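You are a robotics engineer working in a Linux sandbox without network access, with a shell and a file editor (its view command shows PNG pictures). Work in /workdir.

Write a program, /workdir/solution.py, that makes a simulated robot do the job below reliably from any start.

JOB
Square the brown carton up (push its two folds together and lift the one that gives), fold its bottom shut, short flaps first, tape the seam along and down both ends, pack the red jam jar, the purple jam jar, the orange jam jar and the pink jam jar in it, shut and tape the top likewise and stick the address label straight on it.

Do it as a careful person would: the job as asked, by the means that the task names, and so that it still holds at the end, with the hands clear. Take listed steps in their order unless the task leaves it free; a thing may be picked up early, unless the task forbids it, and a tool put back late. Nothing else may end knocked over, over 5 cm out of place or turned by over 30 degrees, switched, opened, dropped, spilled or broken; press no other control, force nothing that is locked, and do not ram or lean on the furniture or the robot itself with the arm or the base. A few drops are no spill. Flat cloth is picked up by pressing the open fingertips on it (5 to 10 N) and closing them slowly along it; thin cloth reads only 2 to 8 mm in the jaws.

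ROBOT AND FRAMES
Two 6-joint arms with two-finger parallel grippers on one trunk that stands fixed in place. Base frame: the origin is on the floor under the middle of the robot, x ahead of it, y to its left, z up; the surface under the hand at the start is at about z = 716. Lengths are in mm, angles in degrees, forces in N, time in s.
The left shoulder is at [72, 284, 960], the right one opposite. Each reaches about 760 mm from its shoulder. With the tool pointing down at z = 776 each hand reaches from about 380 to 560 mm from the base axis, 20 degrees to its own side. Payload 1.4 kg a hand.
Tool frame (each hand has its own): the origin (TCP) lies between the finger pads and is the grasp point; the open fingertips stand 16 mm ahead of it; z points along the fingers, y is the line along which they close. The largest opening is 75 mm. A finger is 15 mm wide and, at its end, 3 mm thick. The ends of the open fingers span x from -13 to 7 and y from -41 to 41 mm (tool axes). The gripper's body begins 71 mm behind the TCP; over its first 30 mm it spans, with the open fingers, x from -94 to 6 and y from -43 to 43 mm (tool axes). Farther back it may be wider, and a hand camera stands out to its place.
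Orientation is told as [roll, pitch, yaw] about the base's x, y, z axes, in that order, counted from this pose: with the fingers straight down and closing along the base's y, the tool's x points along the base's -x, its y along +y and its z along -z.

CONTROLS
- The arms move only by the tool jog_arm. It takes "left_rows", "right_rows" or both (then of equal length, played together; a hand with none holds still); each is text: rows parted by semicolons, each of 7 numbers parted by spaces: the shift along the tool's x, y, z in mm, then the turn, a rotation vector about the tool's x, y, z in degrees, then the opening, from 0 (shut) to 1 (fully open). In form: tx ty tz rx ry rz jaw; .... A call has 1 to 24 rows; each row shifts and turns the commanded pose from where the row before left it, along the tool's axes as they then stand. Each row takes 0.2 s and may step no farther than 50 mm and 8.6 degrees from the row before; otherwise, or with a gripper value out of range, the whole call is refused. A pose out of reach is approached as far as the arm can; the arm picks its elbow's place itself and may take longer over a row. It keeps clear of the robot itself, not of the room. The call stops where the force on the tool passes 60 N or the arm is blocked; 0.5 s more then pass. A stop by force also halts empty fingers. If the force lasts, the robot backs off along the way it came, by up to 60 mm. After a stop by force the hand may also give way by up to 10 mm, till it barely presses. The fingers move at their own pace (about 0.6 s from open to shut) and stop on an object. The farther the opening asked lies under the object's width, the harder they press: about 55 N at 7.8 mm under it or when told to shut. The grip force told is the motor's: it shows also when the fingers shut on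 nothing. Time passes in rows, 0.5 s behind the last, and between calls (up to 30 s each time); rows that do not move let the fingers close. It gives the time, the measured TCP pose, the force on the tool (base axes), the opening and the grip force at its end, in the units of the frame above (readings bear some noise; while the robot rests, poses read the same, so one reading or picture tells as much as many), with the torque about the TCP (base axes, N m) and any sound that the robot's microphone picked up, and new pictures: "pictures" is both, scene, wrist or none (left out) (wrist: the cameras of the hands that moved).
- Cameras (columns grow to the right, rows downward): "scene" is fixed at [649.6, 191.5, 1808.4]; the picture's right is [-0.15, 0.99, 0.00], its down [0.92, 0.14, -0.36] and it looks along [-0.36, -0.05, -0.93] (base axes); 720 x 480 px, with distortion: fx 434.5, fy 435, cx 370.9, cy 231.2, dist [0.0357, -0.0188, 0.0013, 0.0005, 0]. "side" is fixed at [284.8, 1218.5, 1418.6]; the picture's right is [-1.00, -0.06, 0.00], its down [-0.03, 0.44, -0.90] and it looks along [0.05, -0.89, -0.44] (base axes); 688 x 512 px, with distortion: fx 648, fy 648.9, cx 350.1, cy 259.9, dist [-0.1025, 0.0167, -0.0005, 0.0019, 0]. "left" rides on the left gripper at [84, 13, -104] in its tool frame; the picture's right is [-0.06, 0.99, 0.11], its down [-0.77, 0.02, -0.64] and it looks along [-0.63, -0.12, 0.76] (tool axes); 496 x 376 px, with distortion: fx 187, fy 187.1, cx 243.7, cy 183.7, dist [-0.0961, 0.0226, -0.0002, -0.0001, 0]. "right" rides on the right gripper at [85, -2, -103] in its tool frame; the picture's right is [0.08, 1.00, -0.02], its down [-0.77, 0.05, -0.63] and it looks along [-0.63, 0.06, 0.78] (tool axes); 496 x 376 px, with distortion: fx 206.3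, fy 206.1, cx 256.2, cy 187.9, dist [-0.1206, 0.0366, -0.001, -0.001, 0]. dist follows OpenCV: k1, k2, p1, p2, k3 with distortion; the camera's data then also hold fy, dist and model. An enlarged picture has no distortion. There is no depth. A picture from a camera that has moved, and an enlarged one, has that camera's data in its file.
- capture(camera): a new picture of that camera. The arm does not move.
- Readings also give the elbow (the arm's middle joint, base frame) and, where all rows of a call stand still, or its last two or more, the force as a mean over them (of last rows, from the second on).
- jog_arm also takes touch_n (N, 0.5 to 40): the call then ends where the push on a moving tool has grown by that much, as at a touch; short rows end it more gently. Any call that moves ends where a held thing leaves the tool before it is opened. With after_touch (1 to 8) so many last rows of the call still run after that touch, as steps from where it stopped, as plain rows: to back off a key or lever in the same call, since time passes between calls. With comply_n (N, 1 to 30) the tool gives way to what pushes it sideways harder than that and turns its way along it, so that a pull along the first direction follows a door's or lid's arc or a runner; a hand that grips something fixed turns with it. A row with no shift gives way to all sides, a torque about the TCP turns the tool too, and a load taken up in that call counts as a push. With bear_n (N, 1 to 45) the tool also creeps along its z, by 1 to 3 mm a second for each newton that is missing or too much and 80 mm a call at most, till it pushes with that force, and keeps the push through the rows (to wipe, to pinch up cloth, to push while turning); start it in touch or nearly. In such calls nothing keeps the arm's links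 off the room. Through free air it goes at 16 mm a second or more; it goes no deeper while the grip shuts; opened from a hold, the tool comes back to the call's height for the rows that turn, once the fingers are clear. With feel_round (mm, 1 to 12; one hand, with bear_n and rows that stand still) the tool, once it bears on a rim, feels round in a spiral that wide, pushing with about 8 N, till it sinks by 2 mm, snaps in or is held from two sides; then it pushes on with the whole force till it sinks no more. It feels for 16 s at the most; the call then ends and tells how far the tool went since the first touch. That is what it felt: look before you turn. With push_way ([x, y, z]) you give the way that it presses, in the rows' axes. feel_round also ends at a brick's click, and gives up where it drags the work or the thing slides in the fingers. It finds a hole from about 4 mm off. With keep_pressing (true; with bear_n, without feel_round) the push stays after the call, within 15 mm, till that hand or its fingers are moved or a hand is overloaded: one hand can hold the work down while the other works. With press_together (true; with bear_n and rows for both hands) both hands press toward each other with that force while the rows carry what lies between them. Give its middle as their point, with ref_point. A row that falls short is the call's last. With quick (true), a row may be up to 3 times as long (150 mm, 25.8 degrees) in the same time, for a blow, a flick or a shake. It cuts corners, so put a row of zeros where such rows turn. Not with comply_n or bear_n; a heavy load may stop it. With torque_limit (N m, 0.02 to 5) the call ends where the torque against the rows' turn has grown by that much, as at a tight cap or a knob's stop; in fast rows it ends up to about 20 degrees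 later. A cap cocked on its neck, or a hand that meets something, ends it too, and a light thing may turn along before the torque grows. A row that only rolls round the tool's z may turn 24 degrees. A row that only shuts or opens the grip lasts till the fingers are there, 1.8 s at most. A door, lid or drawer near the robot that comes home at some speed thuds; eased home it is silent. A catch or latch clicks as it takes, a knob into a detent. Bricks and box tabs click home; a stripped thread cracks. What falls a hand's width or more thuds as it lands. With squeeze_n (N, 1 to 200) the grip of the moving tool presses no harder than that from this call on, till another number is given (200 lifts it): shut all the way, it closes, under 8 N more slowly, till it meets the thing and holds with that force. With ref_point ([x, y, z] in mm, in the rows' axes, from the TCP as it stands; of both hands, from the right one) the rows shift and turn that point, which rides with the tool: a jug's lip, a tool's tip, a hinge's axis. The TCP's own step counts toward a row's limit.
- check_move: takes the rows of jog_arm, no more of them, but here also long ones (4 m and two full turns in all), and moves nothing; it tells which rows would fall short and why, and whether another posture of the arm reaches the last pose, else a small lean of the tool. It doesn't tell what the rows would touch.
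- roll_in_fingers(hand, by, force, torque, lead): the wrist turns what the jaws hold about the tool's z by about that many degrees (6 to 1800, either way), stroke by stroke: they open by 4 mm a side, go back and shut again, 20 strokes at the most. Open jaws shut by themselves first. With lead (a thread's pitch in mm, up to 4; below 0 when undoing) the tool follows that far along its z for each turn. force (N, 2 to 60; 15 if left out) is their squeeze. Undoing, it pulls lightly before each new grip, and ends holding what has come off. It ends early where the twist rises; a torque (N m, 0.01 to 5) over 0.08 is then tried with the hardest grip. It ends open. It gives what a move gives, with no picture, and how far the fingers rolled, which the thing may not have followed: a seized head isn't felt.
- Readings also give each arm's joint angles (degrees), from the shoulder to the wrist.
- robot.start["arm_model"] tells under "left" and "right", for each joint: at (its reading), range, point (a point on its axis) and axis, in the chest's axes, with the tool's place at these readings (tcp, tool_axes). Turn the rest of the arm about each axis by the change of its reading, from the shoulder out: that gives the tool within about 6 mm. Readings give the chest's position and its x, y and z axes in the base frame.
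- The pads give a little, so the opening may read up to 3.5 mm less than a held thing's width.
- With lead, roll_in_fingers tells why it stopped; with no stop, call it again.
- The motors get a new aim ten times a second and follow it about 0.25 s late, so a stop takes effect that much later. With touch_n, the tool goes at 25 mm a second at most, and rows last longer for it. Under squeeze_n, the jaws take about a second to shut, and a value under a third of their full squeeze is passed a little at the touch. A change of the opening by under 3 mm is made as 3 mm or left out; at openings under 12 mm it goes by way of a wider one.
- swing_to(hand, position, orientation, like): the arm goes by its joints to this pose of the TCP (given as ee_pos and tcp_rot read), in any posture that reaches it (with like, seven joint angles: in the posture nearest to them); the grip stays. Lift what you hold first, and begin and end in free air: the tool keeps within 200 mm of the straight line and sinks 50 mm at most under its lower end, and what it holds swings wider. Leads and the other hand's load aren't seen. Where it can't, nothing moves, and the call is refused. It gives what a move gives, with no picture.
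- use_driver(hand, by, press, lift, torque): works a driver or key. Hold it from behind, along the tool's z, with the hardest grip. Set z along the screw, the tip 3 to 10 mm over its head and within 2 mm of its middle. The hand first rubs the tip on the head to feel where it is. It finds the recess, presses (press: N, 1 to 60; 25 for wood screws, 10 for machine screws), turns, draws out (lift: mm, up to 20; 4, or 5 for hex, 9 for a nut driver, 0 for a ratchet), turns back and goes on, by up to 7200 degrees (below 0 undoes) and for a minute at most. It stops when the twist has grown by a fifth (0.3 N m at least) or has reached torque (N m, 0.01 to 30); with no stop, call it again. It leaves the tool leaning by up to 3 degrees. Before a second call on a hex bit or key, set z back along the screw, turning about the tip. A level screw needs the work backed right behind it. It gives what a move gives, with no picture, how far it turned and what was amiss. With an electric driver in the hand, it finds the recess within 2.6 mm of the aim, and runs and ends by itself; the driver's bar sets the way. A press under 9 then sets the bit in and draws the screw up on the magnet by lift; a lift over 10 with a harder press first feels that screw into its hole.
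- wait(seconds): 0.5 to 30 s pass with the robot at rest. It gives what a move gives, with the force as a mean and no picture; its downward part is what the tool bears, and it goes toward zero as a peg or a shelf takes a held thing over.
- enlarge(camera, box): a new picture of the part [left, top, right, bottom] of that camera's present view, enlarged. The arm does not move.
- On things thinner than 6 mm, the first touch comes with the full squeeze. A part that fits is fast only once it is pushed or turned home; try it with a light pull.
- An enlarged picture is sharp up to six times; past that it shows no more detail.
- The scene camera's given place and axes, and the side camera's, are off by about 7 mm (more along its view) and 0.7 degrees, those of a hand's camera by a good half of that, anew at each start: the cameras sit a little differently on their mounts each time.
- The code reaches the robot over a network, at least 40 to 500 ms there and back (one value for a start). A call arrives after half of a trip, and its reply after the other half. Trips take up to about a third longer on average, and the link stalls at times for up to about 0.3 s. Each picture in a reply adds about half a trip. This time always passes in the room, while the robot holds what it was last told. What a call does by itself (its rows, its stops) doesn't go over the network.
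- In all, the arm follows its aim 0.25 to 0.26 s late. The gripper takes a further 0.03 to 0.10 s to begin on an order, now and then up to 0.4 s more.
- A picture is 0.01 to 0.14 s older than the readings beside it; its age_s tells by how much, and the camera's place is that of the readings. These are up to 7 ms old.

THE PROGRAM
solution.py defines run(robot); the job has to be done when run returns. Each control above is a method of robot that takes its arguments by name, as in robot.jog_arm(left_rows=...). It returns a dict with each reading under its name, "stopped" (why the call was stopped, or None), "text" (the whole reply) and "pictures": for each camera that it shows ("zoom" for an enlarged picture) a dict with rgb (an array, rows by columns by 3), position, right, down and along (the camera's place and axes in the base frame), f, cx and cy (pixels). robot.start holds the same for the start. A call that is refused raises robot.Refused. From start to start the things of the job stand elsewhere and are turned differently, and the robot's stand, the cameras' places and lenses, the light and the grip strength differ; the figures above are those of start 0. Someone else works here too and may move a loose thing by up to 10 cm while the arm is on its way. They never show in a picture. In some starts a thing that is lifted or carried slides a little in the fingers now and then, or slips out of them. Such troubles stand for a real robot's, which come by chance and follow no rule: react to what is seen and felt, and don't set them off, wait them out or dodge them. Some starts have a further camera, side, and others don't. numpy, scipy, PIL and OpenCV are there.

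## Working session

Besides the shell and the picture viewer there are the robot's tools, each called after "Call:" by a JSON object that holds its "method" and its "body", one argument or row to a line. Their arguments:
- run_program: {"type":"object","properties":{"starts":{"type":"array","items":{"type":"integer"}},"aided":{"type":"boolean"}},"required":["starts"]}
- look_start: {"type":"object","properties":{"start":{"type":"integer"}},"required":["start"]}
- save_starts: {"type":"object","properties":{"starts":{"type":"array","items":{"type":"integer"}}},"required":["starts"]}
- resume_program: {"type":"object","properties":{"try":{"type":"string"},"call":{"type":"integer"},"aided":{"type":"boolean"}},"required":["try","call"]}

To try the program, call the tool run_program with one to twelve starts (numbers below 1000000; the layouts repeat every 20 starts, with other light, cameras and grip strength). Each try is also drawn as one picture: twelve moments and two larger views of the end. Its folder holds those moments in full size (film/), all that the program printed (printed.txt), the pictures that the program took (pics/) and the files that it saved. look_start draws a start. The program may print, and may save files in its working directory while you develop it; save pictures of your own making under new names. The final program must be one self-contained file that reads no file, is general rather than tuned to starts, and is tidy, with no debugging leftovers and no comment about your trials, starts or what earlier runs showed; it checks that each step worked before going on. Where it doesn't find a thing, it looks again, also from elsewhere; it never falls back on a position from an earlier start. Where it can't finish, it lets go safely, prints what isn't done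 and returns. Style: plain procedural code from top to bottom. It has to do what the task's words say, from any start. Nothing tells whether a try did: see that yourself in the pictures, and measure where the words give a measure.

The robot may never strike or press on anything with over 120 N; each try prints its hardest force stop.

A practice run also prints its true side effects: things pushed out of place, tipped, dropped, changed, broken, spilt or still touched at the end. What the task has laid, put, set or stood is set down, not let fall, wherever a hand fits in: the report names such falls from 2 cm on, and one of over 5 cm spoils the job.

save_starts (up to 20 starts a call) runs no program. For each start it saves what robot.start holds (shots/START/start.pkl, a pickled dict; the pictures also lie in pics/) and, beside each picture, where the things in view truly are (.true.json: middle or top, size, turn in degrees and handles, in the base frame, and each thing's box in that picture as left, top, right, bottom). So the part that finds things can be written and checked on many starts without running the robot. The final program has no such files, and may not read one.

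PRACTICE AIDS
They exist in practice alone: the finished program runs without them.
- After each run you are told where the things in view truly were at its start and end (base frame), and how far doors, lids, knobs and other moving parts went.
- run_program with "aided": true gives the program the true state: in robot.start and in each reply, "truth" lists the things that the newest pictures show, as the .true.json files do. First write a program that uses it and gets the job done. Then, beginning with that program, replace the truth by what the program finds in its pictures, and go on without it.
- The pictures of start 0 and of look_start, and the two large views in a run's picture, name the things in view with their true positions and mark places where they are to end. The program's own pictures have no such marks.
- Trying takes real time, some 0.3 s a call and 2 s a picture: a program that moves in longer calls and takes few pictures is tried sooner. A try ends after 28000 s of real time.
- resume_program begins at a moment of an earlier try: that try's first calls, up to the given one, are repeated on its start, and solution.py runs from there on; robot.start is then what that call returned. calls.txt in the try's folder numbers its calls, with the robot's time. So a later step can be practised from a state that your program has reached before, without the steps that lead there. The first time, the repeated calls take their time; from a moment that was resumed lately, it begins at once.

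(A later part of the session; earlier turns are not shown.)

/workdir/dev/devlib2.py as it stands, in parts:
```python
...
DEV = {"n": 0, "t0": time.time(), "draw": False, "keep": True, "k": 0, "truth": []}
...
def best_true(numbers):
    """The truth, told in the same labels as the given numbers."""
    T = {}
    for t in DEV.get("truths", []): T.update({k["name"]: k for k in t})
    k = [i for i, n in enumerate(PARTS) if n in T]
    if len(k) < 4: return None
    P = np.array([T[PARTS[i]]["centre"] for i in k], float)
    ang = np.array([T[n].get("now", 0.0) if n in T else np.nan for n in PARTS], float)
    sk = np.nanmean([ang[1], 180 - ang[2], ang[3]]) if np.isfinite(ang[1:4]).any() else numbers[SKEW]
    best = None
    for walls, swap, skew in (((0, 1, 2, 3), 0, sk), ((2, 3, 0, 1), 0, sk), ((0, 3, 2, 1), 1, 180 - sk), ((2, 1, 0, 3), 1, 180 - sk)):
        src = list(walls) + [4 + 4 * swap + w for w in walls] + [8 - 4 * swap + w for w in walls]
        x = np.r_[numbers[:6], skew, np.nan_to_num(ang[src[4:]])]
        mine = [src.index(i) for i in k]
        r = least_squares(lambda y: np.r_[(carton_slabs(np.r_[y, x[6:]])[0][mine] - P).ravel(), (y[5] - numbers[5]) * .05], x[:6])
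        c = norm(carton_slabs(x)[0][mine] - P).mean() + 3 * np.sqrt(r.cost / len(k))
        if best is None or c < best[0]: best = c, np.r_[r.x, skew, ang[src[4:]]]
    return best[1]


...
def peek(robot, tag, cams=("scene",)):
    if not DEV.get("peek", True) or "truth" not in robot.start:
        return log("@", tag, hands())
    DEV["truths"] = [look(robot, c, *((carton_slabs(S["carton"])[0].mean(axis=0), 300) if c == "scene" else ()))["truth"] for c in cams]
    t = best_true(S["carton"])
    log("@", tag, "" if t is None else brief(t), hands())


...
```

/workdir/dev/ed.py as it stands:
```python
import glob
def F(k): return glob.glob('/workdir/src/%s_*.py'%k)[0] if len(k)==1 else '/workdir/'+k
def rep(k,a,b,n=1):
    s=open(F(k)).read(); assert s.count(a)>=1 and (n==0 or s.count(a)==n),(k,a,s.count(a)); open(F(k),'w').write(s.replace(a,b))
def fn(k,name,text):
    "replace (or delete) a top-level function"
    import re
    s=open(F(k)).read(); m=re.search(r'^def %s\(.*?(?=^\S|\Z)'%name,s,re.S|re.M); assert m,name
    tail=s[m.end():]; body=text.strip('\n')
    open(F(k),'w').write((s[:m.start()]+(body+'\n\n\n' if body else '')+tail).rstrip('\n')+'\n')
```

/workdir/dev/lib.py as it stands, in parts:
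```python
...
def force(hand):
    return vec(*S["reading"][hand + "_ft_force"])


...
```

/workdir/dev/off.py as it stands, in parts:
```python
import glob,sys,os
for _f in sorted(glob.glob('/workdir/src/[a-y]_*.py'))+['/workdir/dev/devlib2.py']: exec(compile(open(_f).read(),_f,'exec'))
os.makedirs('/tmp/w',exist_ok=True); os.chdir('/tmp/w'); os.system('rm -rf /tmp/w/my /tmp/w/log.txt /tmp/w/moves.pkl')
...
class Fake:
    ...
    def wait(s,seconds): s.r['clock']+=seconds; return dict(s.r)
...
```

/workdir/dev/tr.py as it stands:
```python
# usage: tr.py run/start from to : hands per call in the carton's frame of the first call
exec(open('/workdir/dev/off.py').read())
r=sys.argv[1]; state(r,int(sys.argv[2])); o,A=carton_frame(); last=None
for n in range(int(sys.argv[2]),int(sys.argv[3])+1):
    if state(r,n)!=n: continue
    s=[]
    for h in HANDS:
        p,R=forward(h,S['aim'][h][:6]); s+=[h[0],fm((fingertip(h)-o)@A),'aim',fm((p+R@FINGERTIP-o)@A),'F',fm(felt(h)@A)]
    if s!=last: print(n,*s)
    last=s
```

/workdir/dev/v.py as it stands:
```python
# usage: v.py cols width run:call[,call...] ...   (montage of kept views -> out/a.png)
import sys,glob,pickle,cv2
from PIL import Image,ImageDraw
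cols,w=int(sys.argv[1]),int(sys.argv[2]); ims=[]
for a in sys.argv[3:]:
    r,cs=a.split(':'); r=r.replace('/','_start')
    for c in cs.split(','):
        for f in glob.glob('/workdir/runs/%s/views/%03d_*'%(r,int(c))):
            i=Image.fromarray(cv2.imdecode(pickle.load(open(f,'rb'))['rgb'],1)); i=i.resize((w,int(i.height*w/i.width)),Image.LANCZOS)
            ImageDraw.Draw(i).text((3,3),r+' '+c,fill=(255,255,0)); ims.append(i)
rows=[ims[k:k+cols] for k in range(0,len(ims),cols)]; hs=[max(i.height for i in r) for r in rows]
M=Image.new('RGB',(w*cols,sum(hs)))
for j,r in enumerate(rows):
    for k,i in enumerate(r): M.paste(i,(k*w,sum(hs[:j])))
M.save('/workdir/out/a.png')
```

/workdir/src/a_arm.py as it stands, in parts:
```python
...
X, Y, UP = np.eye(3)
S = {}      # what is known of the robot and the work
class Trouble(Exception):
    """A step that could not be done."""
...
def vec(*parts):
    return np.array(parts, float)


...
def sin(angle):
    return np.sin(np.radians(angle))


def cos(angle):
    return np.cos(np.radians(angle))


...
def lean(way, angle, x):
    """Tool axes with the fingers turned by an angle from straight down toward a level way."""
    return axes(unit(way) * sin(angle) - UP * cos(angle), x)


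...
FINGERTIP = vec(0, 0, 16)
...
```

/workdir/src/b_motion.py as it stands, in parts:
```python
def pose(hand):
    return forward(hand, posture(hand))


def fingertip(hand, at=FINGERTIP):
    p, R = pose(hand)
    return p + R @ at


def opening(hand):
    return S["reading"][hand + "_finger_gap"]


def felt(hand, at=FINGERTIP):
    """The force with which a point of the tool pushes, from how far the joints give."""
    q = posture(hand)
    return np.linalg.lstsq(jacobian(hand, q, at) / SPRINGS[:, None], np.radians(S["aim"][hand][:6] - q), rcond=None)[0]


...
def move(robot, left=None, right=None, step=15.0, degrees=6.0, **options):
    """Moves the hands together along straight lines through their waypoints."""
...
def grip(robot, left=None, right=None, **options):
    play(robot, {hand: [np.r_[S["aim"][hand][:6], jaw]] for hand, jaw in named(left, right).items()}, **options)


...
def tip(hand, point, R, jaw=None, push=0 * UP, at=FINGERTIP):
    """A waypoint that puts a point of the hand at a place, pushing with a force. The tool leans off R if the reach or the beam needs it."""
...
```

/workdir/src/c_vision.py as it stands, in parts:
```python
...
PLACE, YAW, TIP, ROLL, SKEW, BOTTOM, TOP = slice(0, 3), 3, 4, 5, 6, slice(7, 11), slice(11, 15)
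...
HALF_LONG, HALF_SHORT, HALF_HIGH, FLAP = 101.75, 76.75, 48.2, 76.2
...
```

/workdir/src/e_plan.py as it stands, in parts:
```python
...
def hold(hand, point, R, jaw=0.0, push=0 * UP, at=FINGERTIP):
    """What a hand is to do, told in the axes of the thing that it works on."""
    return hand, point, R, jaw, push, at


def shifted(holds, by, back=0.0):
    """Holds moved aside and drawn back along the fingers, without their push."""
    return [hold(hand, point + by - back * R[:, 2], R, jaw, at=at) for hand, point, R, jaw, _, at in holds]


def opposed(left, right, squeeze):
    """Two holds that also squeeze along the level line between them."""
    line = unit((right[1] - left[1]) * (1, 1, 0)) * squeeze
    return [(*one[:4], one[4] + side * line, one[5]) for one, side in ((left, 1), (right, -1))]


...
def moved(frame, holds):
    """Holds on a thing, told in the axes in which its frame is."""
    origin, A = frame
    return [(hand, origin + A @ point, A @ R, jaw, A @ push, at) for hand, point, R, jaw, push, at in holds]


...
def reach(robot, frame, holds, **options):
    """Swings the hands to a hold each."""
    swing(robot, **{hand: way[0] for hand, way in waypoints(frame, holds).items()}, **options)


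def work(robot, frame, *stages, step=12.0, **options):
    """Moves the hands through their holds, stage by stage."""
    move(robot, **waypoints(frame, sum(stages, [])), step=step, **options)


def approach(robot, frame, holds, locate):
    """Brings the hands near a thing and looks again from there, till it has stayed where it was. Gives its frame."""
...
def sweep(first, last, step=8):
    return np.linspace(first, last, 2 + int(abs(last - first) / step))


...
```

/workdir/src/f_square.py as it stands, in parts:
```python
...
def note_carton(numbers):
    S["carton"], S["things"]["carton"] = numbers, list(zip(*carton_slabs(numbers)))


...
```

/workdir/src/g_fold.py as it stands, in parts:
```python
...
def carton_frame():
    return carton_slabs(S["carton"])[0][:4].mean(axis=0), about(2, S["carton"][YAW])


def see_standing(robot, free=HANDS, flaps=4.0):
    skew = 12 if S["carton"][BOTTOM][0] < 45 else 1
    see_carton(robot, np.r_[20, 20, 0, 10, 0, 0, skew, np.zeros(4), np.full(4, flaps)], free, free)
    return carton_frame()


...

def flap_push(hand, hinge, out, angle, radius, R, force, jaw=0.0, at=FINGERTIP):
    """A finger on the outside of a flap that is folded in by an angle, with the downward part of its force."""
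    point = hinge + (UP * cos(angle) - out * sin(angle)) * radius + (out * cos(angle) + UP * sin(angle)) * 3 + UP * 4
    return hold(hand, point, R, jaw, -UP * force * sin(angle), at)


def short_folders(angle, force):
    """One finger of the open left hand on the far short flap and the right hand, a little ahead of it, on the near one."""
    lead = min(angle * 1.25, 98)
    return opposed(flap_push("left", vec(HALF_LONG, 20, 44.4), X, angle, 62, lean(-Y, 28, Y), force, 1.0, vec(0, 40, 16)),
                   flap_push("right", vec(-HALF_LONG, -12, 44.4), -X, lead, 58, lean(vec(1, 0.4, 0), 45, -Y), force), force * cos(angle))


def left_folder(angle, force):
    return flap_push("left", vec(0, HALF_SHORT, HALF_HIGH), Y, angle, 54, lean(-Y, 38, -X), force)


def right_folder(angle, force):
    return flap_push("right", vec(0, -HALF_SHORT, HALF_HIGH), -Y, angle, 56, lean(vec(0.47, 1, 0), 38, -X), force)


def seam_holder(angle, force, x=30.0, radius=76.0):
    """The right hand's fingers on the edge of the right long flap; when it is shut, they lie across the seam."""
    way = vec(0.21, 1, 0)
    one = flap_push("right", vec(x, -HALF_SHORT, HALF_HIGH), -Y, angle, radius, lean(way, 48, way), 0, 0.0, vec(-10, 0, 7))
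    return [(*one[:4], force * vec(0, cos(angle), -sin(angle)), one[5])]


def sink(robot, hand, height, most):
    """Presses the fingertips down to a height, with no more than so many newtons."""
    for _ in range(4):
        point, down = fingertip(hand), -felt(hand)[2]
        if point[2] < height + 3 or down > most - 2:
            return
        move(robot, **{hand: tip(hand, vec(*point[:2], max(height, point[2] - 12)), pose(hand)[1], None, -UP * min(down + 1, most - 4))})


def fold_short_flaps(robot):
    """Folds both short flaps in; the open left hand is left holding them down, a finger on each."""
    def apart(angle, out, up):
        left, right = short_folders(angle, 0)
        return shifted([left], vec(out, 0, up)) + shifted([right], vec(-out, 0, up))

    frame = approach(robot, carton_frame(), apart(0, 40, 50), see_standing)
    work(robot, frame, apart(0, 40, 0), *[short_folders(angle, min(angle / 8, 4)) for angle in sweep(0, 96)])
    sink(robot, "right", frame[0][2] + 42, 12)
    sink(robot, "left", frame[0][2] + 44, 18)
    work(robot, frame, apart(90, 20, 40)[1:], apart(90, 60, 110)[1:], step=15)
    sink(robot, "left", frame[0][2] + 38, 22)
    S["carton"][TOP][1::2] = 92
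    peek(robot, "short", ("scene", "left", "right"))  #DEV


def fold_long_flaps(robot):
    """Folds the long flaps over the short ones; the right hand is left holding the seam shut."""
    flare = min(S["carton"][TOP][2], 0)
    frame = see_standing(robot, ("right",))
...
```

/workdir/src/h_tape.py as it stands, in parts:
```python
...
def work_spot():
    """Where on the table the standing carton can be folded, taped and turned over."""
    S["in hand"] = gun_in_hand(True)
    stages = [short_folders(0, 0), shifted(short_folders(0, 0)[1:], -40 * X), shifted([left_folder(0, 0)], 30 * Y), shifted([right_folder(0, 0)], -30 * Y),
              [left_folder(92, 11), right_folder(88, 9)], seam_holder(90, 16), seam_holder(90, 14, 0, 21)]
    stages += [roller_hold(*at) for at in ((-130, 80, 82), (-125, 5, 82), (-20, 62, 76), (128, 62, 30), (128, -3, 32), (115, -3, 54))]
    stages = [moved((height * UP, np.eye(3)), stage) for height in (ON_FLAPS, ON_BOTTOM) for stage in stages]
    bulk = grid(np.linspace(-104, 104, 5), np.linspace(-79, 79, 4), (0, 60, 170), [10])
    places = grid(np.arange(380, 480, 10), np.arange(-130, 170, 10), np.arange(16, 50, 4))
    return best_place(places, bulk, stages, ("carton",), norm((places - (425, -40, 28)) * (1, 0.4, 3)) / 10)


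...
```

View /workdir/out/a.png

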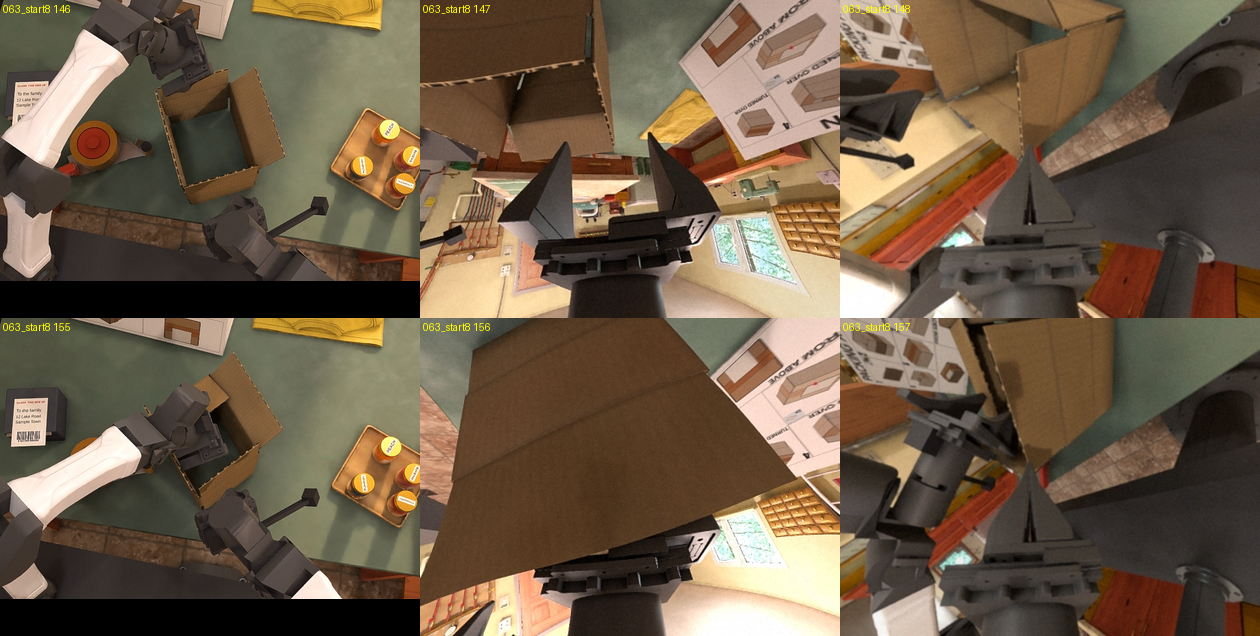

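```bash
cd /workdir && python3 - <<'E'
exec(open('dev/ed.py').read())
fn('g','short_folders','''def far_folder(angle, force, jaw=1.0, radius=62.0):
    """The left hand's outer finger on the far short flap; open, its other finger comes down on the near one."""
    return flap_push("left", vec(HALF_LONG, 20, 44.4), X, angle, radius, lean(-Y, 28, Y), force, jaw, vec(0, 3 + 37 * jaw, 16))


def near_folder(angle, force):
    return flap_push("right", vec(-HALF_LONG, -12, 44.4), -X, angle, 56, lean(vec(1, 0.4, 0), 45, -Y), force)''')
fn('g','fold_short_flaps','''def fold_short_flaps(robot):
    """Holds the far short flap while the near one is folded, then folds it too. The open left hand is left holding both down."""
    astride, pinch = ([(*far_folder(0, 0, 0.0, 48)[:3], jaw, -UP * down, vec(0, 3, 16))] for jaw, down in ((0.7, 0), (0.0, 6)))
    outside = shifted([near_folder(0, 0)], -30 * X)
    frame = approach(robot, carton_frame(), shifted(astride + outside, 60 * UP), see_standing)
    work(robot, frame, shifted(astride + outside, 45 * UP), astride + outside)
    grip(robot, 0.0)
    if opening("left") < 1.0:
        raise Trouble("the flap was missed")
    work(robot, frame, *[opposed(*pinch, near_folder(angle, 4), min(angle / 8, 2.5) * cos(angle)) for angle in sweep(0, 98)])
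    sink(robot, "right", frame[0][2] + 42, 10)
    peek(robot, "near")  #DEV
    work(robot, frame, astride, [far_folder(0, 0)])
    work(robot, frame, *[opposed(far_folder(angle, 4), near_folder(98, 4), min(angle / 8, 2.5) * cos(angle)) for angle in sweep(0, 96)])
    sink(robot, "left", frame[0][2] + 44, 16)
    work(robot, frame, shifted([near_folder(90, 0)], vec(-20, 0, 40)), shifted([near_folder(90, 0)], vec(-60, 0, 110)), step=15)
    sink(robot, "left", frame[0][2] + 38, 20)
    S["carton"][TOP][1::2] = 92
    peek(robot, "short", ("scene", "left", "right"))  #DEV''')
rep('h','[short_folders(0, 0), shifted(short_folders(0, 0)[1:], -40 * X),','[[far_folder(0, 0, 0.0)], shifted([near_folder(0, 0)], -30 * X),')
E
dev/rs 063/8 143 'S["gun"], S["things"]["gun"] = S["park"], gun_boxes(S["park"])
for part in (part4, part5):
    log("=====", part.__name__); part(robot)'
```

```text
(no output)
```

Call:
{"method": "resume_program", "body": {
  "try": "063_start8",
  "call": 143,
  "aided": true
}}

```text
start 8: the program ran to its end; ended at 363 s after 38 calls; force stops 0; side effects: jam carton back bottom is still touched; picture: runs/064_start8/film.png
truly, at the start (base frame, mm): brown carton middle [490.0, 56.0, 728.0], turned -92.0 degrees; jam jar middle [404.0, -410.0, 764.0], turned 81.0 degrees; brown carton inside top [448.0, 58.0, 805.0], turned -92.0 degrees; jam jar middle [425.0, -314.0, 764.0], turned 14.0 degrees; jam jar middle [522.0, -363.0, 764.0], turned -23.0 degrees; jam jar middle [469.0, -422.0, 764.0], turned -18.0 degrees; address label middle [417.0, 453.0, 802.0], turned -76.0 degrees; hand towel middle [326.0, -770.0, 887.0], its own corners [[190.0, -1007.0, 887.0], [488.0, -983.0, 887.0], [457.0, -541.0, 887.0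], [159.0, -565.0, 887.0]], 100% lying open; soap bar drawer middle [352.0, -704.0, 782.0], slid to 0.0 (shut 0.0, open 270.0); label feeder middle [442.0, 459.0, 764.0], turned -76.0 degrees; red tape gun middle [457.0, 305.0, 755.0], turned -5.0 degrees; jar tray middle [469.0, -369.0, 733.0], turned -112.0 degrees; brown carton left bottom flap middle [408.0, 84.0, 735.0], turned to 0.0 degrees (shut 90.0, open 0.0)
truly, at the end (base frame, mm): brown carton middle [322.0, 184.0, 771.0], turned -154.0 degrees; jam jar middle [404.0, -410.0, 764.0], turned 81.0 degrees; brown carton inside top [316.0, 209.0, 855.0], turned -154.0 degrees; jam jar middle [425.0, -314.0, 764.0], turned 14.0 degrees; jam jar middle [522.0, -363.0, 764.0], turned -23.0 degrees; jam jar middle [469.0, -422.0, 764.0], turned -18.0 degrees; address label middle [417.0, 453.0, 802.0], turned -76.0 degrees; red tape gun middle [309.0, 363.0, 755.0], turned -87.0 degrees; brown carton front top flap middle [357.0, 108.0, 753.0], turned to 1.1 degrees (shut 90.0, open 0.0); brown carton left top flap middle [462.0, 145.0, 821.0], turned to -1.0 degrees (shut 90.0, open 0.0); brown carton front bottom flap middle [286.0, 261.0, 789.0], turned to -0.7 degrees (shut 90.0, open 0.0); brown carton back top flap middle [386.0, 86.0, 901.0], turned to 1.0 degrees (shut 90.0, open 0.0); brown carton right top flap middle [279.0, 56.0, 835.0], turned to 1.0 degrees (shut 90.0, open 0.0); brown carton left bottom flap middle [372.0, 251.0, 854.0], turned to 71.8 degrees (shut 90.0, open 0.0); brown carton left wall middle [428.0, 217.0, 839.0], turned to 92.5 degrees (shut 90.0, open 0.0); brown carton back wall middle [351.0, 162.0, 920.0], turned to 87.5 degrees (shut 90.0, open 0.0)
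truly, parts that move: soap bar drawer slides from 0 (shut) to 270 (open) mm: 0 at the start, 0 to 0 on the way, 0 at the end; brown carton left bottom flap turns from 90 (shut) to 0 (open) degrees: 0 at the start, -0.1 to 122.5 on the way, 71.8 at the end; brown carton front bottom flap turns from 90 (shut) to 0 (open) degrees: -0 at the start, -1.6 to 1.7 on the way, -0.7 at the end; brown carton right bottom flap turns from 90 (shut) to 0 (open) degrees: 1 at the start, -2.9 to 14.2 on the way, 3.8 at the end; brown carton right wall turns from 90 (shut) to 0 (open) degrees: 92.4 at the start, 81.7 to 100.1 on the way, 92.4 at the end; brown carton back bottom flap turns from 90 (shut) to 0 (open) degrees: -42.5 at the start, -42.6 to 2.8 on the way, -12.9 at the end; brown carton right top flap turns from 90 (shut) to 0 (open) degrees: 1 at the start, 1 to 1 on the way, 1 at the end; brown carton back wall turns from 90 (shut) to 0 (open) degrees: 87.6 at the start, 79.9 to 98.3 on the way, 87.5 at the end
calls 181 real 301
```

```bash
cd /workdir && dev/l 064 0 8
```

```text
== 8
[143] ===== part4
[148] see 3 (363,97,850) y28 sk89 (0,0,0,0)(-1,1,-40,-2) (0.87) sd0.6 ERR (1,0,0) y0 sk0 (_,1,_,-1)(-1,1,2,-2)
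[152] @ near (398,117,850) y31 sk88 (_,-1,_,1)(0,7,-42,5) L(510,117,217) F(-5,-3,-3) g3 R(355,-8,170) F(9,6,-13) g0
[160] @ short (365,110,851) y41 sk93 (3,-1,_,_)(-2,116,-43,5) L(402,76,144) F(-1,-1,-7) g75 R(311,-29,283) F(-1,-1,1) g0
[162] see 2 (366,111,850) y41 sk92 (0,0,0,0)(-1,92,-41,92) (0.87) sd1.1 ERR (1,1,0) y0 sk0 (-3,1,_,_)(0,-24,2,87)
[162]    ~lean r 19
[163]    ~lean r 14
[164]    ~lean r 10
[164]    !! ARMS 16 / 19 -16
[166] @ right (353,135,850) y30 sk87 (7,_,-2,_)(-1,122,3,5) L(399,79,137) F(1,-3,-4) g75 R(442,15,216) F(-2,4,-4) g0
[166]    !! ARMS 0 / 36 -13
[169] @ out (356,152,850) y29 sk91 (_,-1,-2,_)(2,72,-11,5) L(347,129,244) F(1,-2,-4) g0 R(435,20,166) F(-1,2,-5) g0
[172] see 1 (350,168,850) y33 sk91 (0,0,0,0)(90,90,90,90) (0.25,0.64) sd2.0 ERR (6,-7,0) y0 t7 r0 sk-1 (-1,_,-1,-1)(92,-3,104,85)
[179] @ held (296,225,850) y44 sk88 (_,-1,-1,_)(-1,73,-13,4) L(346,170,247) F(-1,2,2) g0 R(417,120,168) F(-1,3,-14) g0
[179] ===== part5
[181] TROUBLE no free way for the arm
```

```bash
cd /workdir && sed -n 55,135p dev/steps.py; python3 dev/tr.py 064/8 148 157
```

```text
def flap_point(hinge, out, angle, radius):
    return hinge + (UP * cos(angle) - out * sin(angle)) * radius + facing(out, angle) * 3 + UP * 4


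def facing(out, angle):
    return out * cos(angle) + UP * sin(angle)


def sweep(first, last):
    return np.linspace(first, last, 2 + int(abs(last - first) / 8))


def opposed(left, right, squeeze):
    """Waypoints for two fingers (point, axes, opening, downward force, place on the hand) that squeeze along one line."""
    line = unit((right[0] - left[0]) * (1, 1, 0)) * squeeze
    return [tip(h, point, R, jaw, s * line - UP * down, *at) for h, s, (point, R, jaw, down, *at) in zip(HANDS, (1, -1), (left, right))]


def both(robot, pairs, **options):
    return move(robot, left=[p[0] for p in pairs], right=[p[1] for p in pairs], **options)


def sink(robot, hand, height, most):
    """Presses the fingertips down to a height, with no more than so many newtons. Gives the force that it took."""
    for _ in range(4):
        p, R = pose(hand)
        point, down = p + 16 * R[:, 2], -felt(hand)[2]
        if point[2] < height + 3 or down > most - 2:
            break
        move(robot, **{hand: tip(hand, vec(*point[:2], max(height, point[2] - 12)), R, push=-UP * min(down + 1, most - 4))})
    return -felt(hand)[2]


def true_up(robot, c, B, skew):
    a, b, _ = B.T
    across = b * sin(skew) + a * cos(skew)
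    RL, RR = lean(-b, 28, b), lean(turn(UP, 22) @ a, 45, -b)
    outer = (0, 40 * np.sign(RL[:, 1] @ a), 16)
    far, near = c + a * 104 + across * 35 + UP * 100, c - a * 104 - across * 40 + UP * 100
    at = lambda out, up=0: opposed((far + a * out + UP * up, RL, 1.0, 0, outer), (near - a * out + UP * up, RR, 0.0, 0), 0)
    swing(robot, *at(35, 55))
    both(robot, [at(35), at(-32)], step=12)
    bshow('squeezed')
    both(robot, [at(25), at(35, 55)], step=12)
    bshow('trued')


def fold_short(robot, end, c, B):
    a, b, _ = B.T
    RL, RR = lean(-b, 28, b), lean(turn(UP, 22) @ a, 45, -b)
    outer = (0, 40 * np.sign(RL[:, 1] @ a), 16)
    far, near = c + B @ vec(101.75, 20, 44.4), c + B @ vec(-101.75, -12, 44.4)

    def at(k, f, out=0, up=0):
        lead = min(k * 1.25, 98)
        return opposed((flap_point(far, a, k, 62) + a * out + UP * up, RL, 1.0, f * sin(k), outer),
                       (flap_point(near, -a, lead, 58) - a * out + UP * up, RR, 0.0, f * sin(lead)), f * cos(k))
    swing(robot, *at(0, 0, 40, 50))
    both(robot, [at(0, 0, 40)] + [at(k, min(k / 8, 4)) for k in sweep(0, 40)], step=12)
    bshow('short', end)
    both(robot, [at(k, min(k / 8, 4)) for k in sweep(40, 96)], step=12)
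    bshow('short', end)
    sink(robot, 'right', c[2] + 42, 12)
    sink(robot, 'left', c[2] + 44, 18)
    move(robot, right=[at(90, 0, 20, 40)[1], at(90, 0, 60, 110)[1]])
    sink(robot, 'left', c[2] + 38, 22)
    bshow('one hand', end)
    assert truth('brown carton right %s flap' % end)['now'] > 75


def fold_long(robot, end, c, B, flare):
    a, b, _ = B.T
    p, R = pose('left')
    hold = p + 16 * R[:, 2]
    down = -felt('left')[2]
    RL, RR = lean(-b, 38, -a), lean(turn(UP, -25) @ b, 38, -a)
    left = lambda k, f, off=0: (flap_point(c + B @ vec(0, 76.75, 48.2), b, k, 54) + off, RL, 0.0, f * sin(k))
    right = lambda k, f, off=0: (flap_point(c + B @ vec(0, -76.75, 48.2), -b, k, 56) + off, RR, 0.0, f * sin(k))
    swing(robot, right=tip('right', *right(flare, 0, -b * 35 + UP * 55)[:3]))
    move(robot, right=tip('right', *right(flare, 0, -b * 30)[:3]))
    ks = [(k, np.clip((k - flare) / 6, 0, 5)) for k in sweep(flare, 45)]
148 l (102,18,160) aim (102,19,156) F (0,-1,-1) r (-137,-12,162) aim (-135,-12,164) F (1,-0,-0)
149 l (101,21,96) aim (102,20,96) F (0,-0,0) r (-135,-11,106) aim (-135,-12,104) F (1,-0,-1)
150 l (100,21,95) aim (102,20,96) F (-0,0,0) r (-135,-11,105) aim (-135,-12,104) F (0,-0,-0)
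151 l (138,26,92) aim (95,35,72) F (-5,-0,-3) r (-57,-12,46) aim (-69,-18,15) F (11,1,-13)
153 l (83,18,113) aim (65,20,110) F (-3,0,0) r (-67,-15,24) aim (-69,-18,15) F (4,1,-5)
154 l (28,15,62) aim (-8,34,29) F (-4,-2,-8) r (-76,-21,11) aim (-69,-18,15) F (3,1,-2)
155 l (31,17,56) aim (10,47,13) F (0,-2,-12) r (-75,-21,12) aim (-69,-18,15) F (2,1,-1)
156 l (32,18,53) aim (7,61,-3) F (1,-3,-16) r (-75,-22,12) aim (-69,-18,15) F (2,1,-1)
157 l (23,40,20) aim (7,61,-3) F (-1,-0,-7) r (-105,-10,159) aim (-106,-12,161) F (-2,-0,1)
```

```bash
cd /workdir && dev/rs 064/8 150 'frame=carton_frame(); pinch=[(*far_folder(0, 0, 0.0, 48)[:3], 0.0, -UP * 6, vec(0, 3, 16))]
for angle in range(0,70,8):
    work(robot, frame, opposed(*pinch, near_folder(angle, 4), min(angle / 8, 2.5) * cos(angle)))
    peek(robot, angle, ("right",))
    if angle in (24,48): look(robot,"scene",frame[0],160)'
```

```text
(no output)
```

Call:
{"method": "resume_program", "body": {
  "try": "064_start8",
  "call": 150,
  "aided": true
}}

```text
start 8: the program ran to its end; ended at 306 s after 20 calls; force stops 0; side effects: jam carton left bottom is still touched; jam carton right bottom is still touched; picture: runs/065_start8/film.png
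truly, at the start (base frame, mm): brown carton middle [490.0, 56.0, 728.0], turned -92.0 degrees; jam jar middle [404.0, -410.0, 764.0], turned 81.0 degrees; brown carton inside top [448.0, 58.0, 805.0], turned -92.0 degrees; jam jar middle [425.0, -314.0, 764.0], turned 14.0 degrees; jam jar middle [522.0, -363.0, 764.0], turned -23.0 degrees; jam jar middle [469.0, -422.0, 764.0], turned -18.0 degrees; address label middle [417.0, 453.0, 802.0], turned -76.0 degrees; hand towel middle [326.0, -770.0, 887.0], its own corners [[190.0, -1007.0, 887.0], [488.0, -983.0, 887.0], [457.0, -541.0, 887.0], [159.0, -565.0, 887.0]], 100% lying open; soap bar drawer middle [352.0, -704.0, 782.0], slid to 0.0 (shut 0.0, open 270.0); label feeder middle [442.0, 459.0, 764.0], turned -76.0 degrees; red tape gun middle [457.0, 305.0, 755.0], turned -5.0 degrees; jar tray middle [469.0, -369.0, 733.0], turned -112.0 degrees; brown carton left bottom flap middle [408.0, 84.0, 735.0], turned to 0.0 degrees (shut 90.0, open 0.0)
truly, at the end (base frame, mm): brown carton middle [364.0, 96.0, 851.0], turned -151.0 degrees; jam jar middle [404.0, -410.0, 764.0], turned 81.0 degrees; brown carton inside top [402.0, 29.0, 893.0], turned -151.0 degrees; jam jar middle [425.0, -314.0, 764.0], turned 14.0 degrees; jam jar middle [522.0, -363.0, 764.0], turned -23.0 degrees; jam jar middle [469.0, -422.0, 764.0], turned -18.0 degrees; address label middle [417.0, 453.0, 802.0], turned -76.0 degrees; brown carton right bottom flap middle [344.0, -3.0, 908.0], turned to 70.6 degrees (shut 90.0, open 0.0); brown carton left bottom flap middle [490.0, 78.0, 933.0], turned to 0.8 degrees (shut 90.0, open 0.0); brown carton right wall middle [312.0, -21.0, 852.0], turned to 89.9 degrees (shut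 90.0, open 0.0); brown carton left wall middle [490.0, 78.0, 850.0], turned to 89.9 degrees (shut 90.0, open 0.0); brown carton front bottom flap middle [365.0, 96.0, 937.0], turned to 0.1 degrees (shut 90.0, open 0.0); brown carton back bottom flap middle [452.0, -61.0, 927.0], turned to -42.5 degrees (shut 90.0, open 0.0); brown carton back wall middle [439.0, -39.0, 851.0], turned to 90.1 degrees (shut 90.0, open 0.0); brown carton right top flap middle [312.0, -21.0, 769.0], turned to 1.0 degrees (shut 90.0, open 0.0); brown carton back top flap middle [438.0, -38.0, 765.0], turned to 1.2 degrees (shut 90.0, open 0.0)
truly, parts that move: soap bar drawer slides from 0 (shut) to 270 (open) mm: 0 at the start, 0 to 0 on the way, 0 at the end; brown carton left bottom flap turns from 90 (shut) to 0 (open) degrees: 0 at the start, -0.1 to 2.5 on the way, 0.8 at the end; brown carton front top flap turns from 90 (shut) to 0 (open) degrees: 0.6 at the start, 0.6 to 0.6 on the way, 0.6 at the end; brown carton front bottom flap turns from 90 (shut) to 0 (open) degrees: 0.1 at the start, 0.1 to 0.1 on the way, 0.1 at the end; brown carton left wall turns from 90 (shut) to 0 (open) degrees: 90.3 at the start, 89.9 to 90.4 on the way, 89.9 at the end; brown carton left top flap turns from 90 (shut) to 0 (open) degrees: -1 at the start, -1 to -1 on the way, -1 at the end; brown carton right wall turns from 90 (shut) to 0 (open) degrees: 90.3 at the start, 89.9 to 90.4 on the way, 89.9 at the end; brown carton right bottom flap turns from 90 (shut) to 0 (open) degrees: -0.3 at the start, -0.3 to 70.6 on the way, 70.6 at the end
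calls 170 real 52
```

```bash
cd /workdir && dev/l 065 0 8; python3 dev/v.py 2 600 065/8:158,159,165,166
```

```text
== 8
[152] @ 0 (362,95,850) y28 sk90 (_,-1,_,1)(0,0,-42,0) L(480,95,218) F(0,0,-5) g3 R(311,-30,226) F(0,0,0) g0
[154] @ 8 (362,95,850) y27 t90 r1 sk90 (_,-1,_,1)(0,0,-42,6) L(479,93,218) F(-1,-1,-5) g3 R(317,-27,226) F(1,1,-1) g0
[156] @ 16 (362,97,851) y27 t90 r1 sk90 (_,-1,_,1)(0,0,-42,13) L(478,95,218) F(-2,-1,-5) g3 R(323,-22,226) F(3,2,-2) g0
[158] @ 24 (363,97,853) y94 t91 r-65 sk90 (_,-1,_,1)(0,2,-42,15) L(480,96,218) F(-2,-1,-5) g3 R(325,-20,217) F(3,2,-2) g0
[161] @ 32 (364,97,852) y-39 t89 r67 sk90 (_,-1,_,1)(0,2,-42,20) L(481,96,218) F(-2,-1,-5) g3 R(326,-19,211) F(5,3,-3) g0
[163] @ 40 (365,98,853) y-50 t88 r78 sk90 (_,-1,_,1)(0,2,-42,28) L(482,97,218) F(-2,-1,-5) g3 R(330,-16,207) F(6,4,-5) g0
[165] @ 48 (365,97,852) y-41 t89 r70 sk90 (_,-1,_,1)(0,2,-42,42) L(482,96,218) F(-2,-1,-5) g3 R(336,-15,202) F(5,3,-5) g0
[168] @ 56 (364,96,851) y-24 t89 r53 sk90 (_,-1,_,1)(0,1,-42,56) L(481,97,218) F(-2,-1,-5) g3 R(340,-14,194) F(5,3,-5) g0
[170] @ 64 (364,96,851) y28 t90 r1 sk90 (_,_,1,1)(0,1,-42,71) L(481,96,218) F(-1,-1,-5) g3 R(343,-13,186) F(5,3,-5) g0
```

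View /workdir/out/a.png

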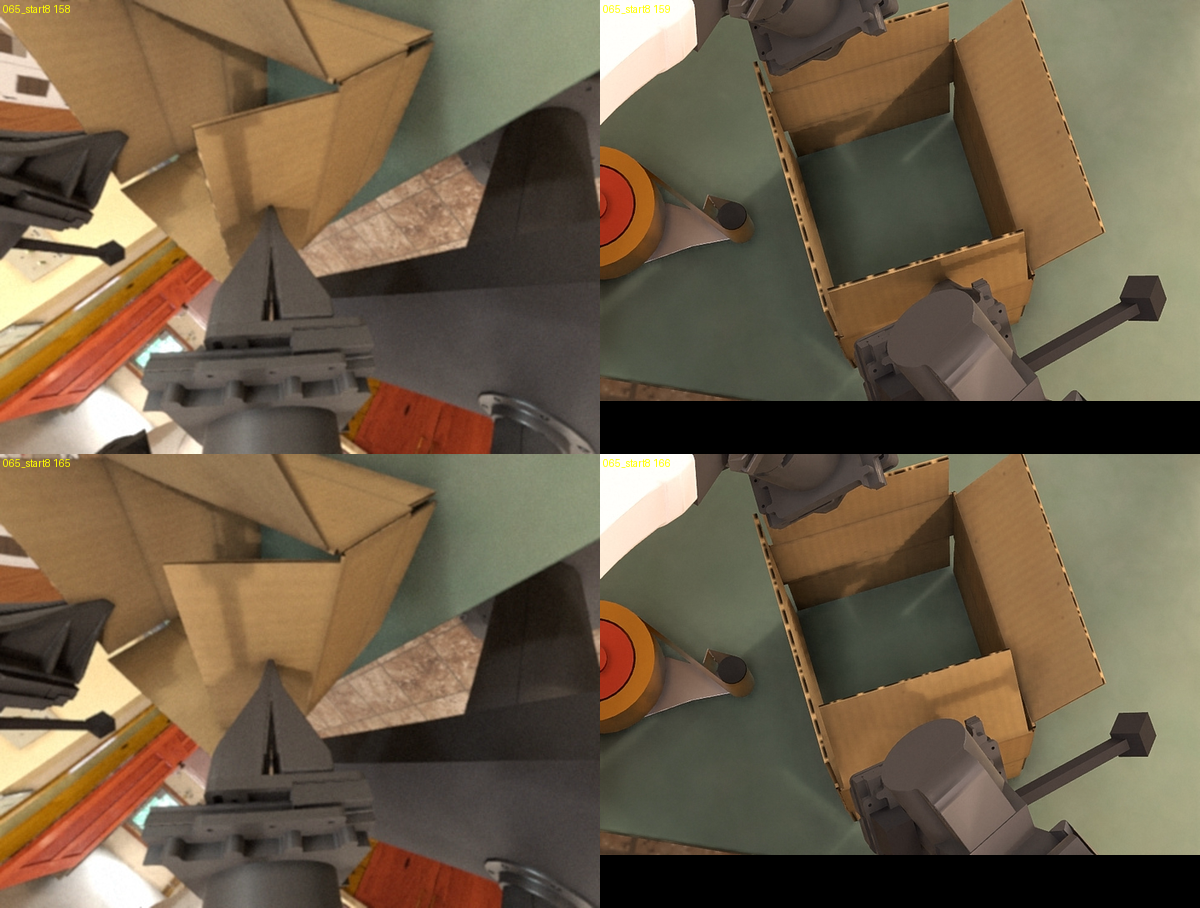

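```bash
cd /workdir && python3 - <<'E'
exec(open('dev/ed.py').read())
s=open(F('g')).read(); s=s[:s.index('def flap_push')]+'''def flap_push(hand, hinge, out, angle, radius, R, force, jaw=0.0, at=FINGERTIP):
    """A finger on the outside of a flap that is folded in by an angle, with the downward part of its force."""
    point = hinge + (UP * cos(angle) - out * sin(angle)) * radius + (out * cos(angle) + UP * sin(angle)) * 3 + UP * 4 * sin(angle)
    return hold(hand, point, R, jaw, -UP * force * max(sin(angle), 0), at)


def level_part(angle, force):
    """The level part of the force that folds a flap."""
    return force * min(angle / 12, 1) * cos(angle)


def far_folder(angle, force, jaw=1.0, radius=62.0):
    """The left hand's outer finger on the far short flap; open, its other finger comes down on the near one."""
    return flap_push("left", vec(HALF_LONG, 20, 44.4), X, angle, radius, lean(-Y, 28, Y), force, jaw, vec(0, 3 + 37 * jaw, 16))


def near_folder(angle, force):
    return flap_push("right", vec(-HALF_LONG, -12, 44.4), -X, angle, np.interp(angle, (35, 90), (68, 52)), lean(vec(1, 0.4, 0), 45, -Y), force)


def left_folder(angle, force):
    return flap_push("left", vec(0, HALF_SHORT, HALF_HIGH), Y, angle, np.interp(angle, (35, 90), (67, 54)), lean(-Y, 38, -X), force)


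def right_folder(angle, force):
    return flap_push("right", vec(0, -HALF_SHORT, HALF_HIGH), -Y, angle, np.interp(angle, (20, 90), (62, 46)), lean(vec(0.47, 1, 0), 42, -X), force)


def seam_holder(angle, force, x=30.0, radius=76.0):
    """The right hand's fingers on the edge of the right long flap; when it is shut, they lie across the seam."""
    way = vec(0.21, 1, 0)
    one = flap_push("right", vec(x, -HALF_SHORT, HALF_HIGH), -Y, angle, radius, lean(way, 48, way), 0, 0.0, vec(-10, 0, 7))
    return [(*one[:4], force * vec(0, cos(angle), -sin(angle)), one[5])]


def sink(robot, hand, height, most):
    """Presses the fingertips down to a height, with no more than so many newtons."""
    for _ in range(4):
        point, down = fingertip(hand), -felt(hand)[2]
        if point[2] < height + 3 or down > most - 2:
            return
        move(robot, **{hand: tip(hand, vec(*point[:2], max(height, point[2] - 12)), pose(hand)[1], None, -UP * min(down + 1, most - 4))})


def fold_short_flaps(robot):
    """Holds the far short flap while the near one is folded, then folds it too. The open left hand is left holding both down."""
    astride, pinch = ([(*far_folder(0, 0, 0.0, 52)[:3], jaw, -UP * down, vec(0, 3, 16))] for jaw, down in ((0.7, 0), (0.0, 8)))
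    outside = shifted([near_folder(0, 0)], -30 * X)
    frame = approach(robot, carton_frame(), shifted(astride + outside, 60 * UP), see_standing)
    work(robot, frame, shifted(astride + outside, 45 * UP), astride + outside)
    grip(robot, 0.0)
    if opening("left") < 1.0:
        raise Trouble("the flap was missed")
    work(robot, frame, *[opposed(*pinch, near_folder(angle, 5), level_part(angle, 5)) for angle in sweep(0, 96, 4)])
    sink(robot, "right", frame[0][2] + 42, 12)
    peek(robot, "near")  #DEV
    work(robot, frame, astride, [far_folder(0, 0)])
    work(robot, frame, *[opposed(far_folder(angle, 5), near_folder(96, 6), level_part(angle, 4.5)) for angle in sweep(0, 96, 4)])
    sink(robot, "left", frame[0][2] + 44, 16)
    peek(robot, "far")  #DEV
    work(robot, frame, shifted([near_folder(90, 0)], vec(-20, 0, 40)), shifted([near_folder(90, 0)], vec(-60, 0, 110)), step=15)
    sink(robot, "left", frame[0][2] + 38, 22)
    S["carton"][TOP][1::2] = 92
    peek(robot, "short", ("scene", "left", "right"))  #DEV


def fold_long_flaps(robot):
    """Folds the long flaps over the short ones; the right hand is left holding the seam shut."""
    flare = min(S["carton"][TOP][2], 0)
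    frame = see_standing(robot, ("right",))
    holding = moved((-frame[0] @ frame[1], frame[1].T), [hold("left", fingertip("left"), pose("left")[1], 1.0, felt("left") * UP)])[0]
    reach(robot, frame, shifted([right_folder(flare, 0)], vec(0, -35, 55)))
    work(robot, frame, shifted([right_folder(flare, 0)], -30 * Y))
    work(robot, frame, *[opposed(holding, right_folder(angle, 6), min((angle - flare) / 2, 5.5) * cos(angle)) for angle in sweep(flare, 45, 4)])
    peek(robot, "right")  #DEV
    leaving = [hold("left", point, holding[2], 1.0) for point in (vec(0, 35, 100), vec(0, 70, 165))]
    leaving += shifted([left_folder(0, 0)], vec(0, 35, 60)) + shifted([left_folder(0, 0)], 30 * Y)
    work(robot, frame, leaving, [right_folder(angle, 7) for angle in (50, 60, 78, 88)], step=15)
    peek(robot, "out")  #DEV
    work(robot, frame, *[opposed(left_folder(angle, 7), right_folder(88, 11), level_part(angle, 6)) for angle in sweep(0, 92, 4)],
         [left_folder(92, 11), right_folder(90, 9)])
    S["carton"][TOP] = 90
    robot.wait(seconds=6)
    frame = see_standing(robot, ())
    work(robot, frame, *[shifted([right_folder(angle, 0)], UP * (90 - angle) / 3) for angle in (75, 60, 45)])
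    S["things"].pop("carton")
    reach(robot, frame, shifted(seam_holder(48, 0), 12 * UP))
    work(robot, frame, *[seam_holder(angle, (angle - 45) / 8) for angle in sweep(50, 90)], seam_holder(90, 16))
    work(robot, frame, [left_folder(90, 0)], shifted([left_folder(90, 0)], vec(0, 60, 70)), step=15)
    note_carton(S["carton"])
    peek(robot, "held", ("scene", "left", "right"))  #DEV
'''
open(F('g'),'w').write(s)
rep('dev/devlib2.py','(y[5] - numbers[5]) * .05], x[:6])','(y[5] - numbers[5]) * (30 if abs(numbers[4]) > 60 else .05)], x[:6])')
E
dev/rs 063/8 143 'S["gun"], S["things"]["gun"] = S["park"], gun_boxes(S["park"])
for part in (part4, part5):
    log("=====", part.__name__); part(robot)'
```

```text
(no output)
```

Call:
{"method": "resume_program", "body": {
  "try": "063_start8",
  "call": 143,
  "aided": true
}}

```text
start 8: the program ran to its end; ended at 376 s after 42 calls; force stops 0; side effects: jam carton front bottom is still touched; jam carton back bottom is still touched; picture: runs/066_start8/film.png
truly, at the start (base frame, mm): brown carton middle [490.0, 56.0, 728.0], turned -92.0 degrees; jam jar middle [404.0, -410.0, 764.0], turned 81.0 degrees; brown carton inside top [448.0, 58.0, 805.0], turned -92.0 degrees; jam jar middle [425.0, -314.0, 764.0], turned 14.0 degrees; jam jar middle [522.0, -363.0, 764.0], turned -23.0 degrees; jam jar middle [469.0, -422.0, 764.0], turned -18.0 degrees; address label middle [417.0, 453.0, 802.0], turned -76.0 degrees; hand towel middle [326.0, -770.0, 887.0], its own corners [[190.0, -1007.0, 887.0], [488.0, -983.0, 887.0], [457.0, -541.0, 887.0], [159.0, -565.0, 887.0]], 100% lying open; soap bar drawer middle [352.0, -704.0, 782.0], slid to 0.0 (shut 0.0, open 270.0); label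 feeder middle [442.0, 459.0, 764.0], turned -76.0 degrees; red tape gun middle [457.0, 305.0, 755.0], turned -5.0 degrees; jar tray middle [469.0, -369.0, 733.0], turned -112.0 degrees; brown carton left bottom flap middle [408.0, 84.0, 735.0], turned to 0.0 degrees (shut 90.0, open 0.0)
truly, at the end (base frame, mm): brown carton middle [350.0, 267.0, 846.0], turned 178.0 degrees; jam jar middle [404.0, -410.0, 764.0], turned 81.0 degrees; brown carton inside top [348.0, 192.0, 890.0], turned 178.0 degrees; jam jar middle [425.0, -314.0, 764.0], turned 14.0 degrees; jam jar middle [522.0, -363.0, 764.0], turned -23.0 degrees; jam jar middle [469.0, -422.0, 764.0], turned -18.0 degrees; address label middle [417.0, 453.0, 802.0], turned -77.0 degrees; brown carton front bottom flap middle [352.0, 307.0, 894.0], turned to -89.9 degrees (shut 90.0, open 0.0); brown carton back bottom flap middle [352.0, 105.0, 935.0], turned to -15.3 degrees (shut 90.0, open 0.0); brown carton left bottom flap middle [415.0, 188.0, 893.0], turned to 89.6 degrees (shut 90.0, open 0.0); brown carton right bottom flap middle [279.0, 195.0, 917.0], turned to 50.2 degrees (shut 90.0, open 0.0); brown carton back wall middle [352.0, 114.0, 850.0], turned to 87.5 degrees (shut 90.0, open 0.0); brown carton left wall middle [453.0, 187.0, 848.0], turned to 92.5 degrees (shut 90.0, open 0.0); brown carton front top flap middle [350.0, 253.0, 762.0], turned to 19.0 degrees (shut 90.0, open 0.0); brown carton right wall middle [250.0, 193.0, 848.0], turned to 92.5 degrees (shut 90.0, open 0.0); red tape gun middle [318.0, 386.0, 755.0], turned -32.0 degrees
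truly, parts that move: soap bar drawer slides from 0 (shut) to 270 (open) mm: 0 at the start, 0 to 0 on the way, 0 at the end; brown carton left bottom flap turns from 90 (shut) to 0 (open) degrees: 0 at the start, -0.2 to 112.1 on the way, 89.6 at the end; brown carton front top flap turns from 90 (shut) to 0 (open) degrees: 0.6 at the start, -1.3 to 19 on the way, 19 at the end; brown carton front bottom flap turns from 90 (shut) to 0 (open) degrees: 0.1 at the start, -89.9 to 1.4 on the way, -89.9 at the end; brown carton left wall turns from 90 (shut) to 0 (open) degrees: 90.3 at the start, 87.4 to 92.6 on the way, 92.5 at the end; brown carton left top flap turns from 90 (shut) to 0 (open) degrees: -1 at the start, -1 to -1 on the way, -1 at the end; brown carton right wall turns from 90 (shut) to 0 (open) degrees: 90.3 at the start, 87.4 to 92.7 on the way, 92.5 at the end; brown carton right bottom flap turns from 90 (shut) to 0 (open) degrees: -0.3 at the start, -0.3 to 113.2 on the way, 50.2 at the end
calls 185 real 199
```

```bash
cd /workdir && dev/l 066 0 8
```

```text
== 8
[143] ===== part4
[148] see 3 (363,97,850) y28 sk89 (0,0,0,0)(-1,1,-40,-2) (0.89) sd0.6 ERR (1,0,0) y0 sk0 (_,1,_,-1)(-1,2,2,-2)
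[153] @ near (360,97,850) y27 sk89 (_,_,1,1)(0,0,-42,96) L(480,96,219) F(0,0,-8) g3 R(361,-1,169) F(-2,-2,-3) g0
[157] @ far (341,85,850) y29 sk89 (_,_,2,1)(0,97,-43,113) L(390,45,170) F(0,0,-5) g75 R(351,-12,149) F(-3,-3,0) g0
[162] @ short (341,85,850) y29 sk90 (1,-1,_,_)(0,111,-43,64) L(389,45,159) F(-1,0,-5) g75 R(309,-31,282) F(-2,-1,2) g0
[164] see 2 (342,87,850) y29 sk90 (0,0,0,0)(0,92,-43,93) (0.78,0.78) sd1.0 ERR (1,2,0) y0 sk1 (-1,1,_,_)(0,-19,0,30)
[166]    !! ARMS 23 / 27 -6
[169] @ right (334,97,850) y27 sk87 (10,-1,_,_)(0,112,12,64) L(385,50,158) F(1,-5,-5) g74 R(414,-26,219) F(-2,8,-6) g0
[169]    !! ARMS 0 / 33 -3
[172] @ out (325,123,850) y20 sk89 (_,-1,-1,_)(1,67,-4,63) L(327,113,247) F(0,-1,-3) g0 R(390,-19,153) F(0,0,0) g0
[176] see 1 (319,144,850) y23 sk93 (0,0,0,0)(90,90,90,90) (0.24,0.67) sd2.3 ERR (3,-3,0) y1 t4 r0 sk1 (-1,_,0,_)(92,-10,94,27)
[178]    !! ARMS 13 / 21 4
[183] @ held (351,244,850) y-2 sk88 (_,_,-6,-1)(-1,90,6,41) L(311,148,249) F(0,0,1) g0 R(367,115,245) F(2,2,-23) g0
[183] ===== part5
[185] TROUBLE no free way for the arm
```

```bash
cd /workdir && python3 - <<'E'
exec(open('dev/ed.py').read())
rep('g','np.interp(angle, (35, 90), (68, 52))','np.interp(angle, (30, 90), (68, 28))')
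rep('g','''near_folder(angle, 5), level_part(angle, 5)) for angle in sweep(0, 96, 4)])
    sink(robot, "right", frame[0][2] + 42, 12)''','''near_folder(angle, max(5, angle / 7)), level_part(angle, 5)) for angle in sweep(0, 96, 4)])
    sink(robot, "right", frame[0][2] + 44, 24)
    anchor = as_held("right", frame)''')
rep('g','''near_folder(96, 6), level_part(angle, 4.5))''','''anchor, level_part(angle, 5))''')
rep('g','''    holding = moved((-frame[0] @ frame[1], frame[1].T), [hold("left", fingertip("left"), pose("left")[1], 1.0, felt("left") * UP)])[0]
''','''    holding = as_held("left", frame)
''')
rep('g','''def fold_short_flaps(robot):''','''def as_held(hand, frame):
    """The hold with which a hand now presses down."""
    return moved((-frame[0] @ frame[1], frame[1].T), [hold(hand, fingertip(hand), pose(hand)[1], None, felt(hand) * UP)])[0]


def fold_short_flaps(robot):''')
rep('g','vec(-20, 0, 40)), shifted([near_folder(90, 0)], vec(-60, 0, 110))','vec(0, 0, 40)), shifted([near_folder(90, 0)], vec(-40, 0, 110))')
E
dev/rs 063/8 143 'S["gun"], S["things"]["gun"] = S["park"], gun_boxes(S["park"])
for part in (part4, part5):
    log("=====", part.__name__); part(robot)'
```

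```text
(no output)
```

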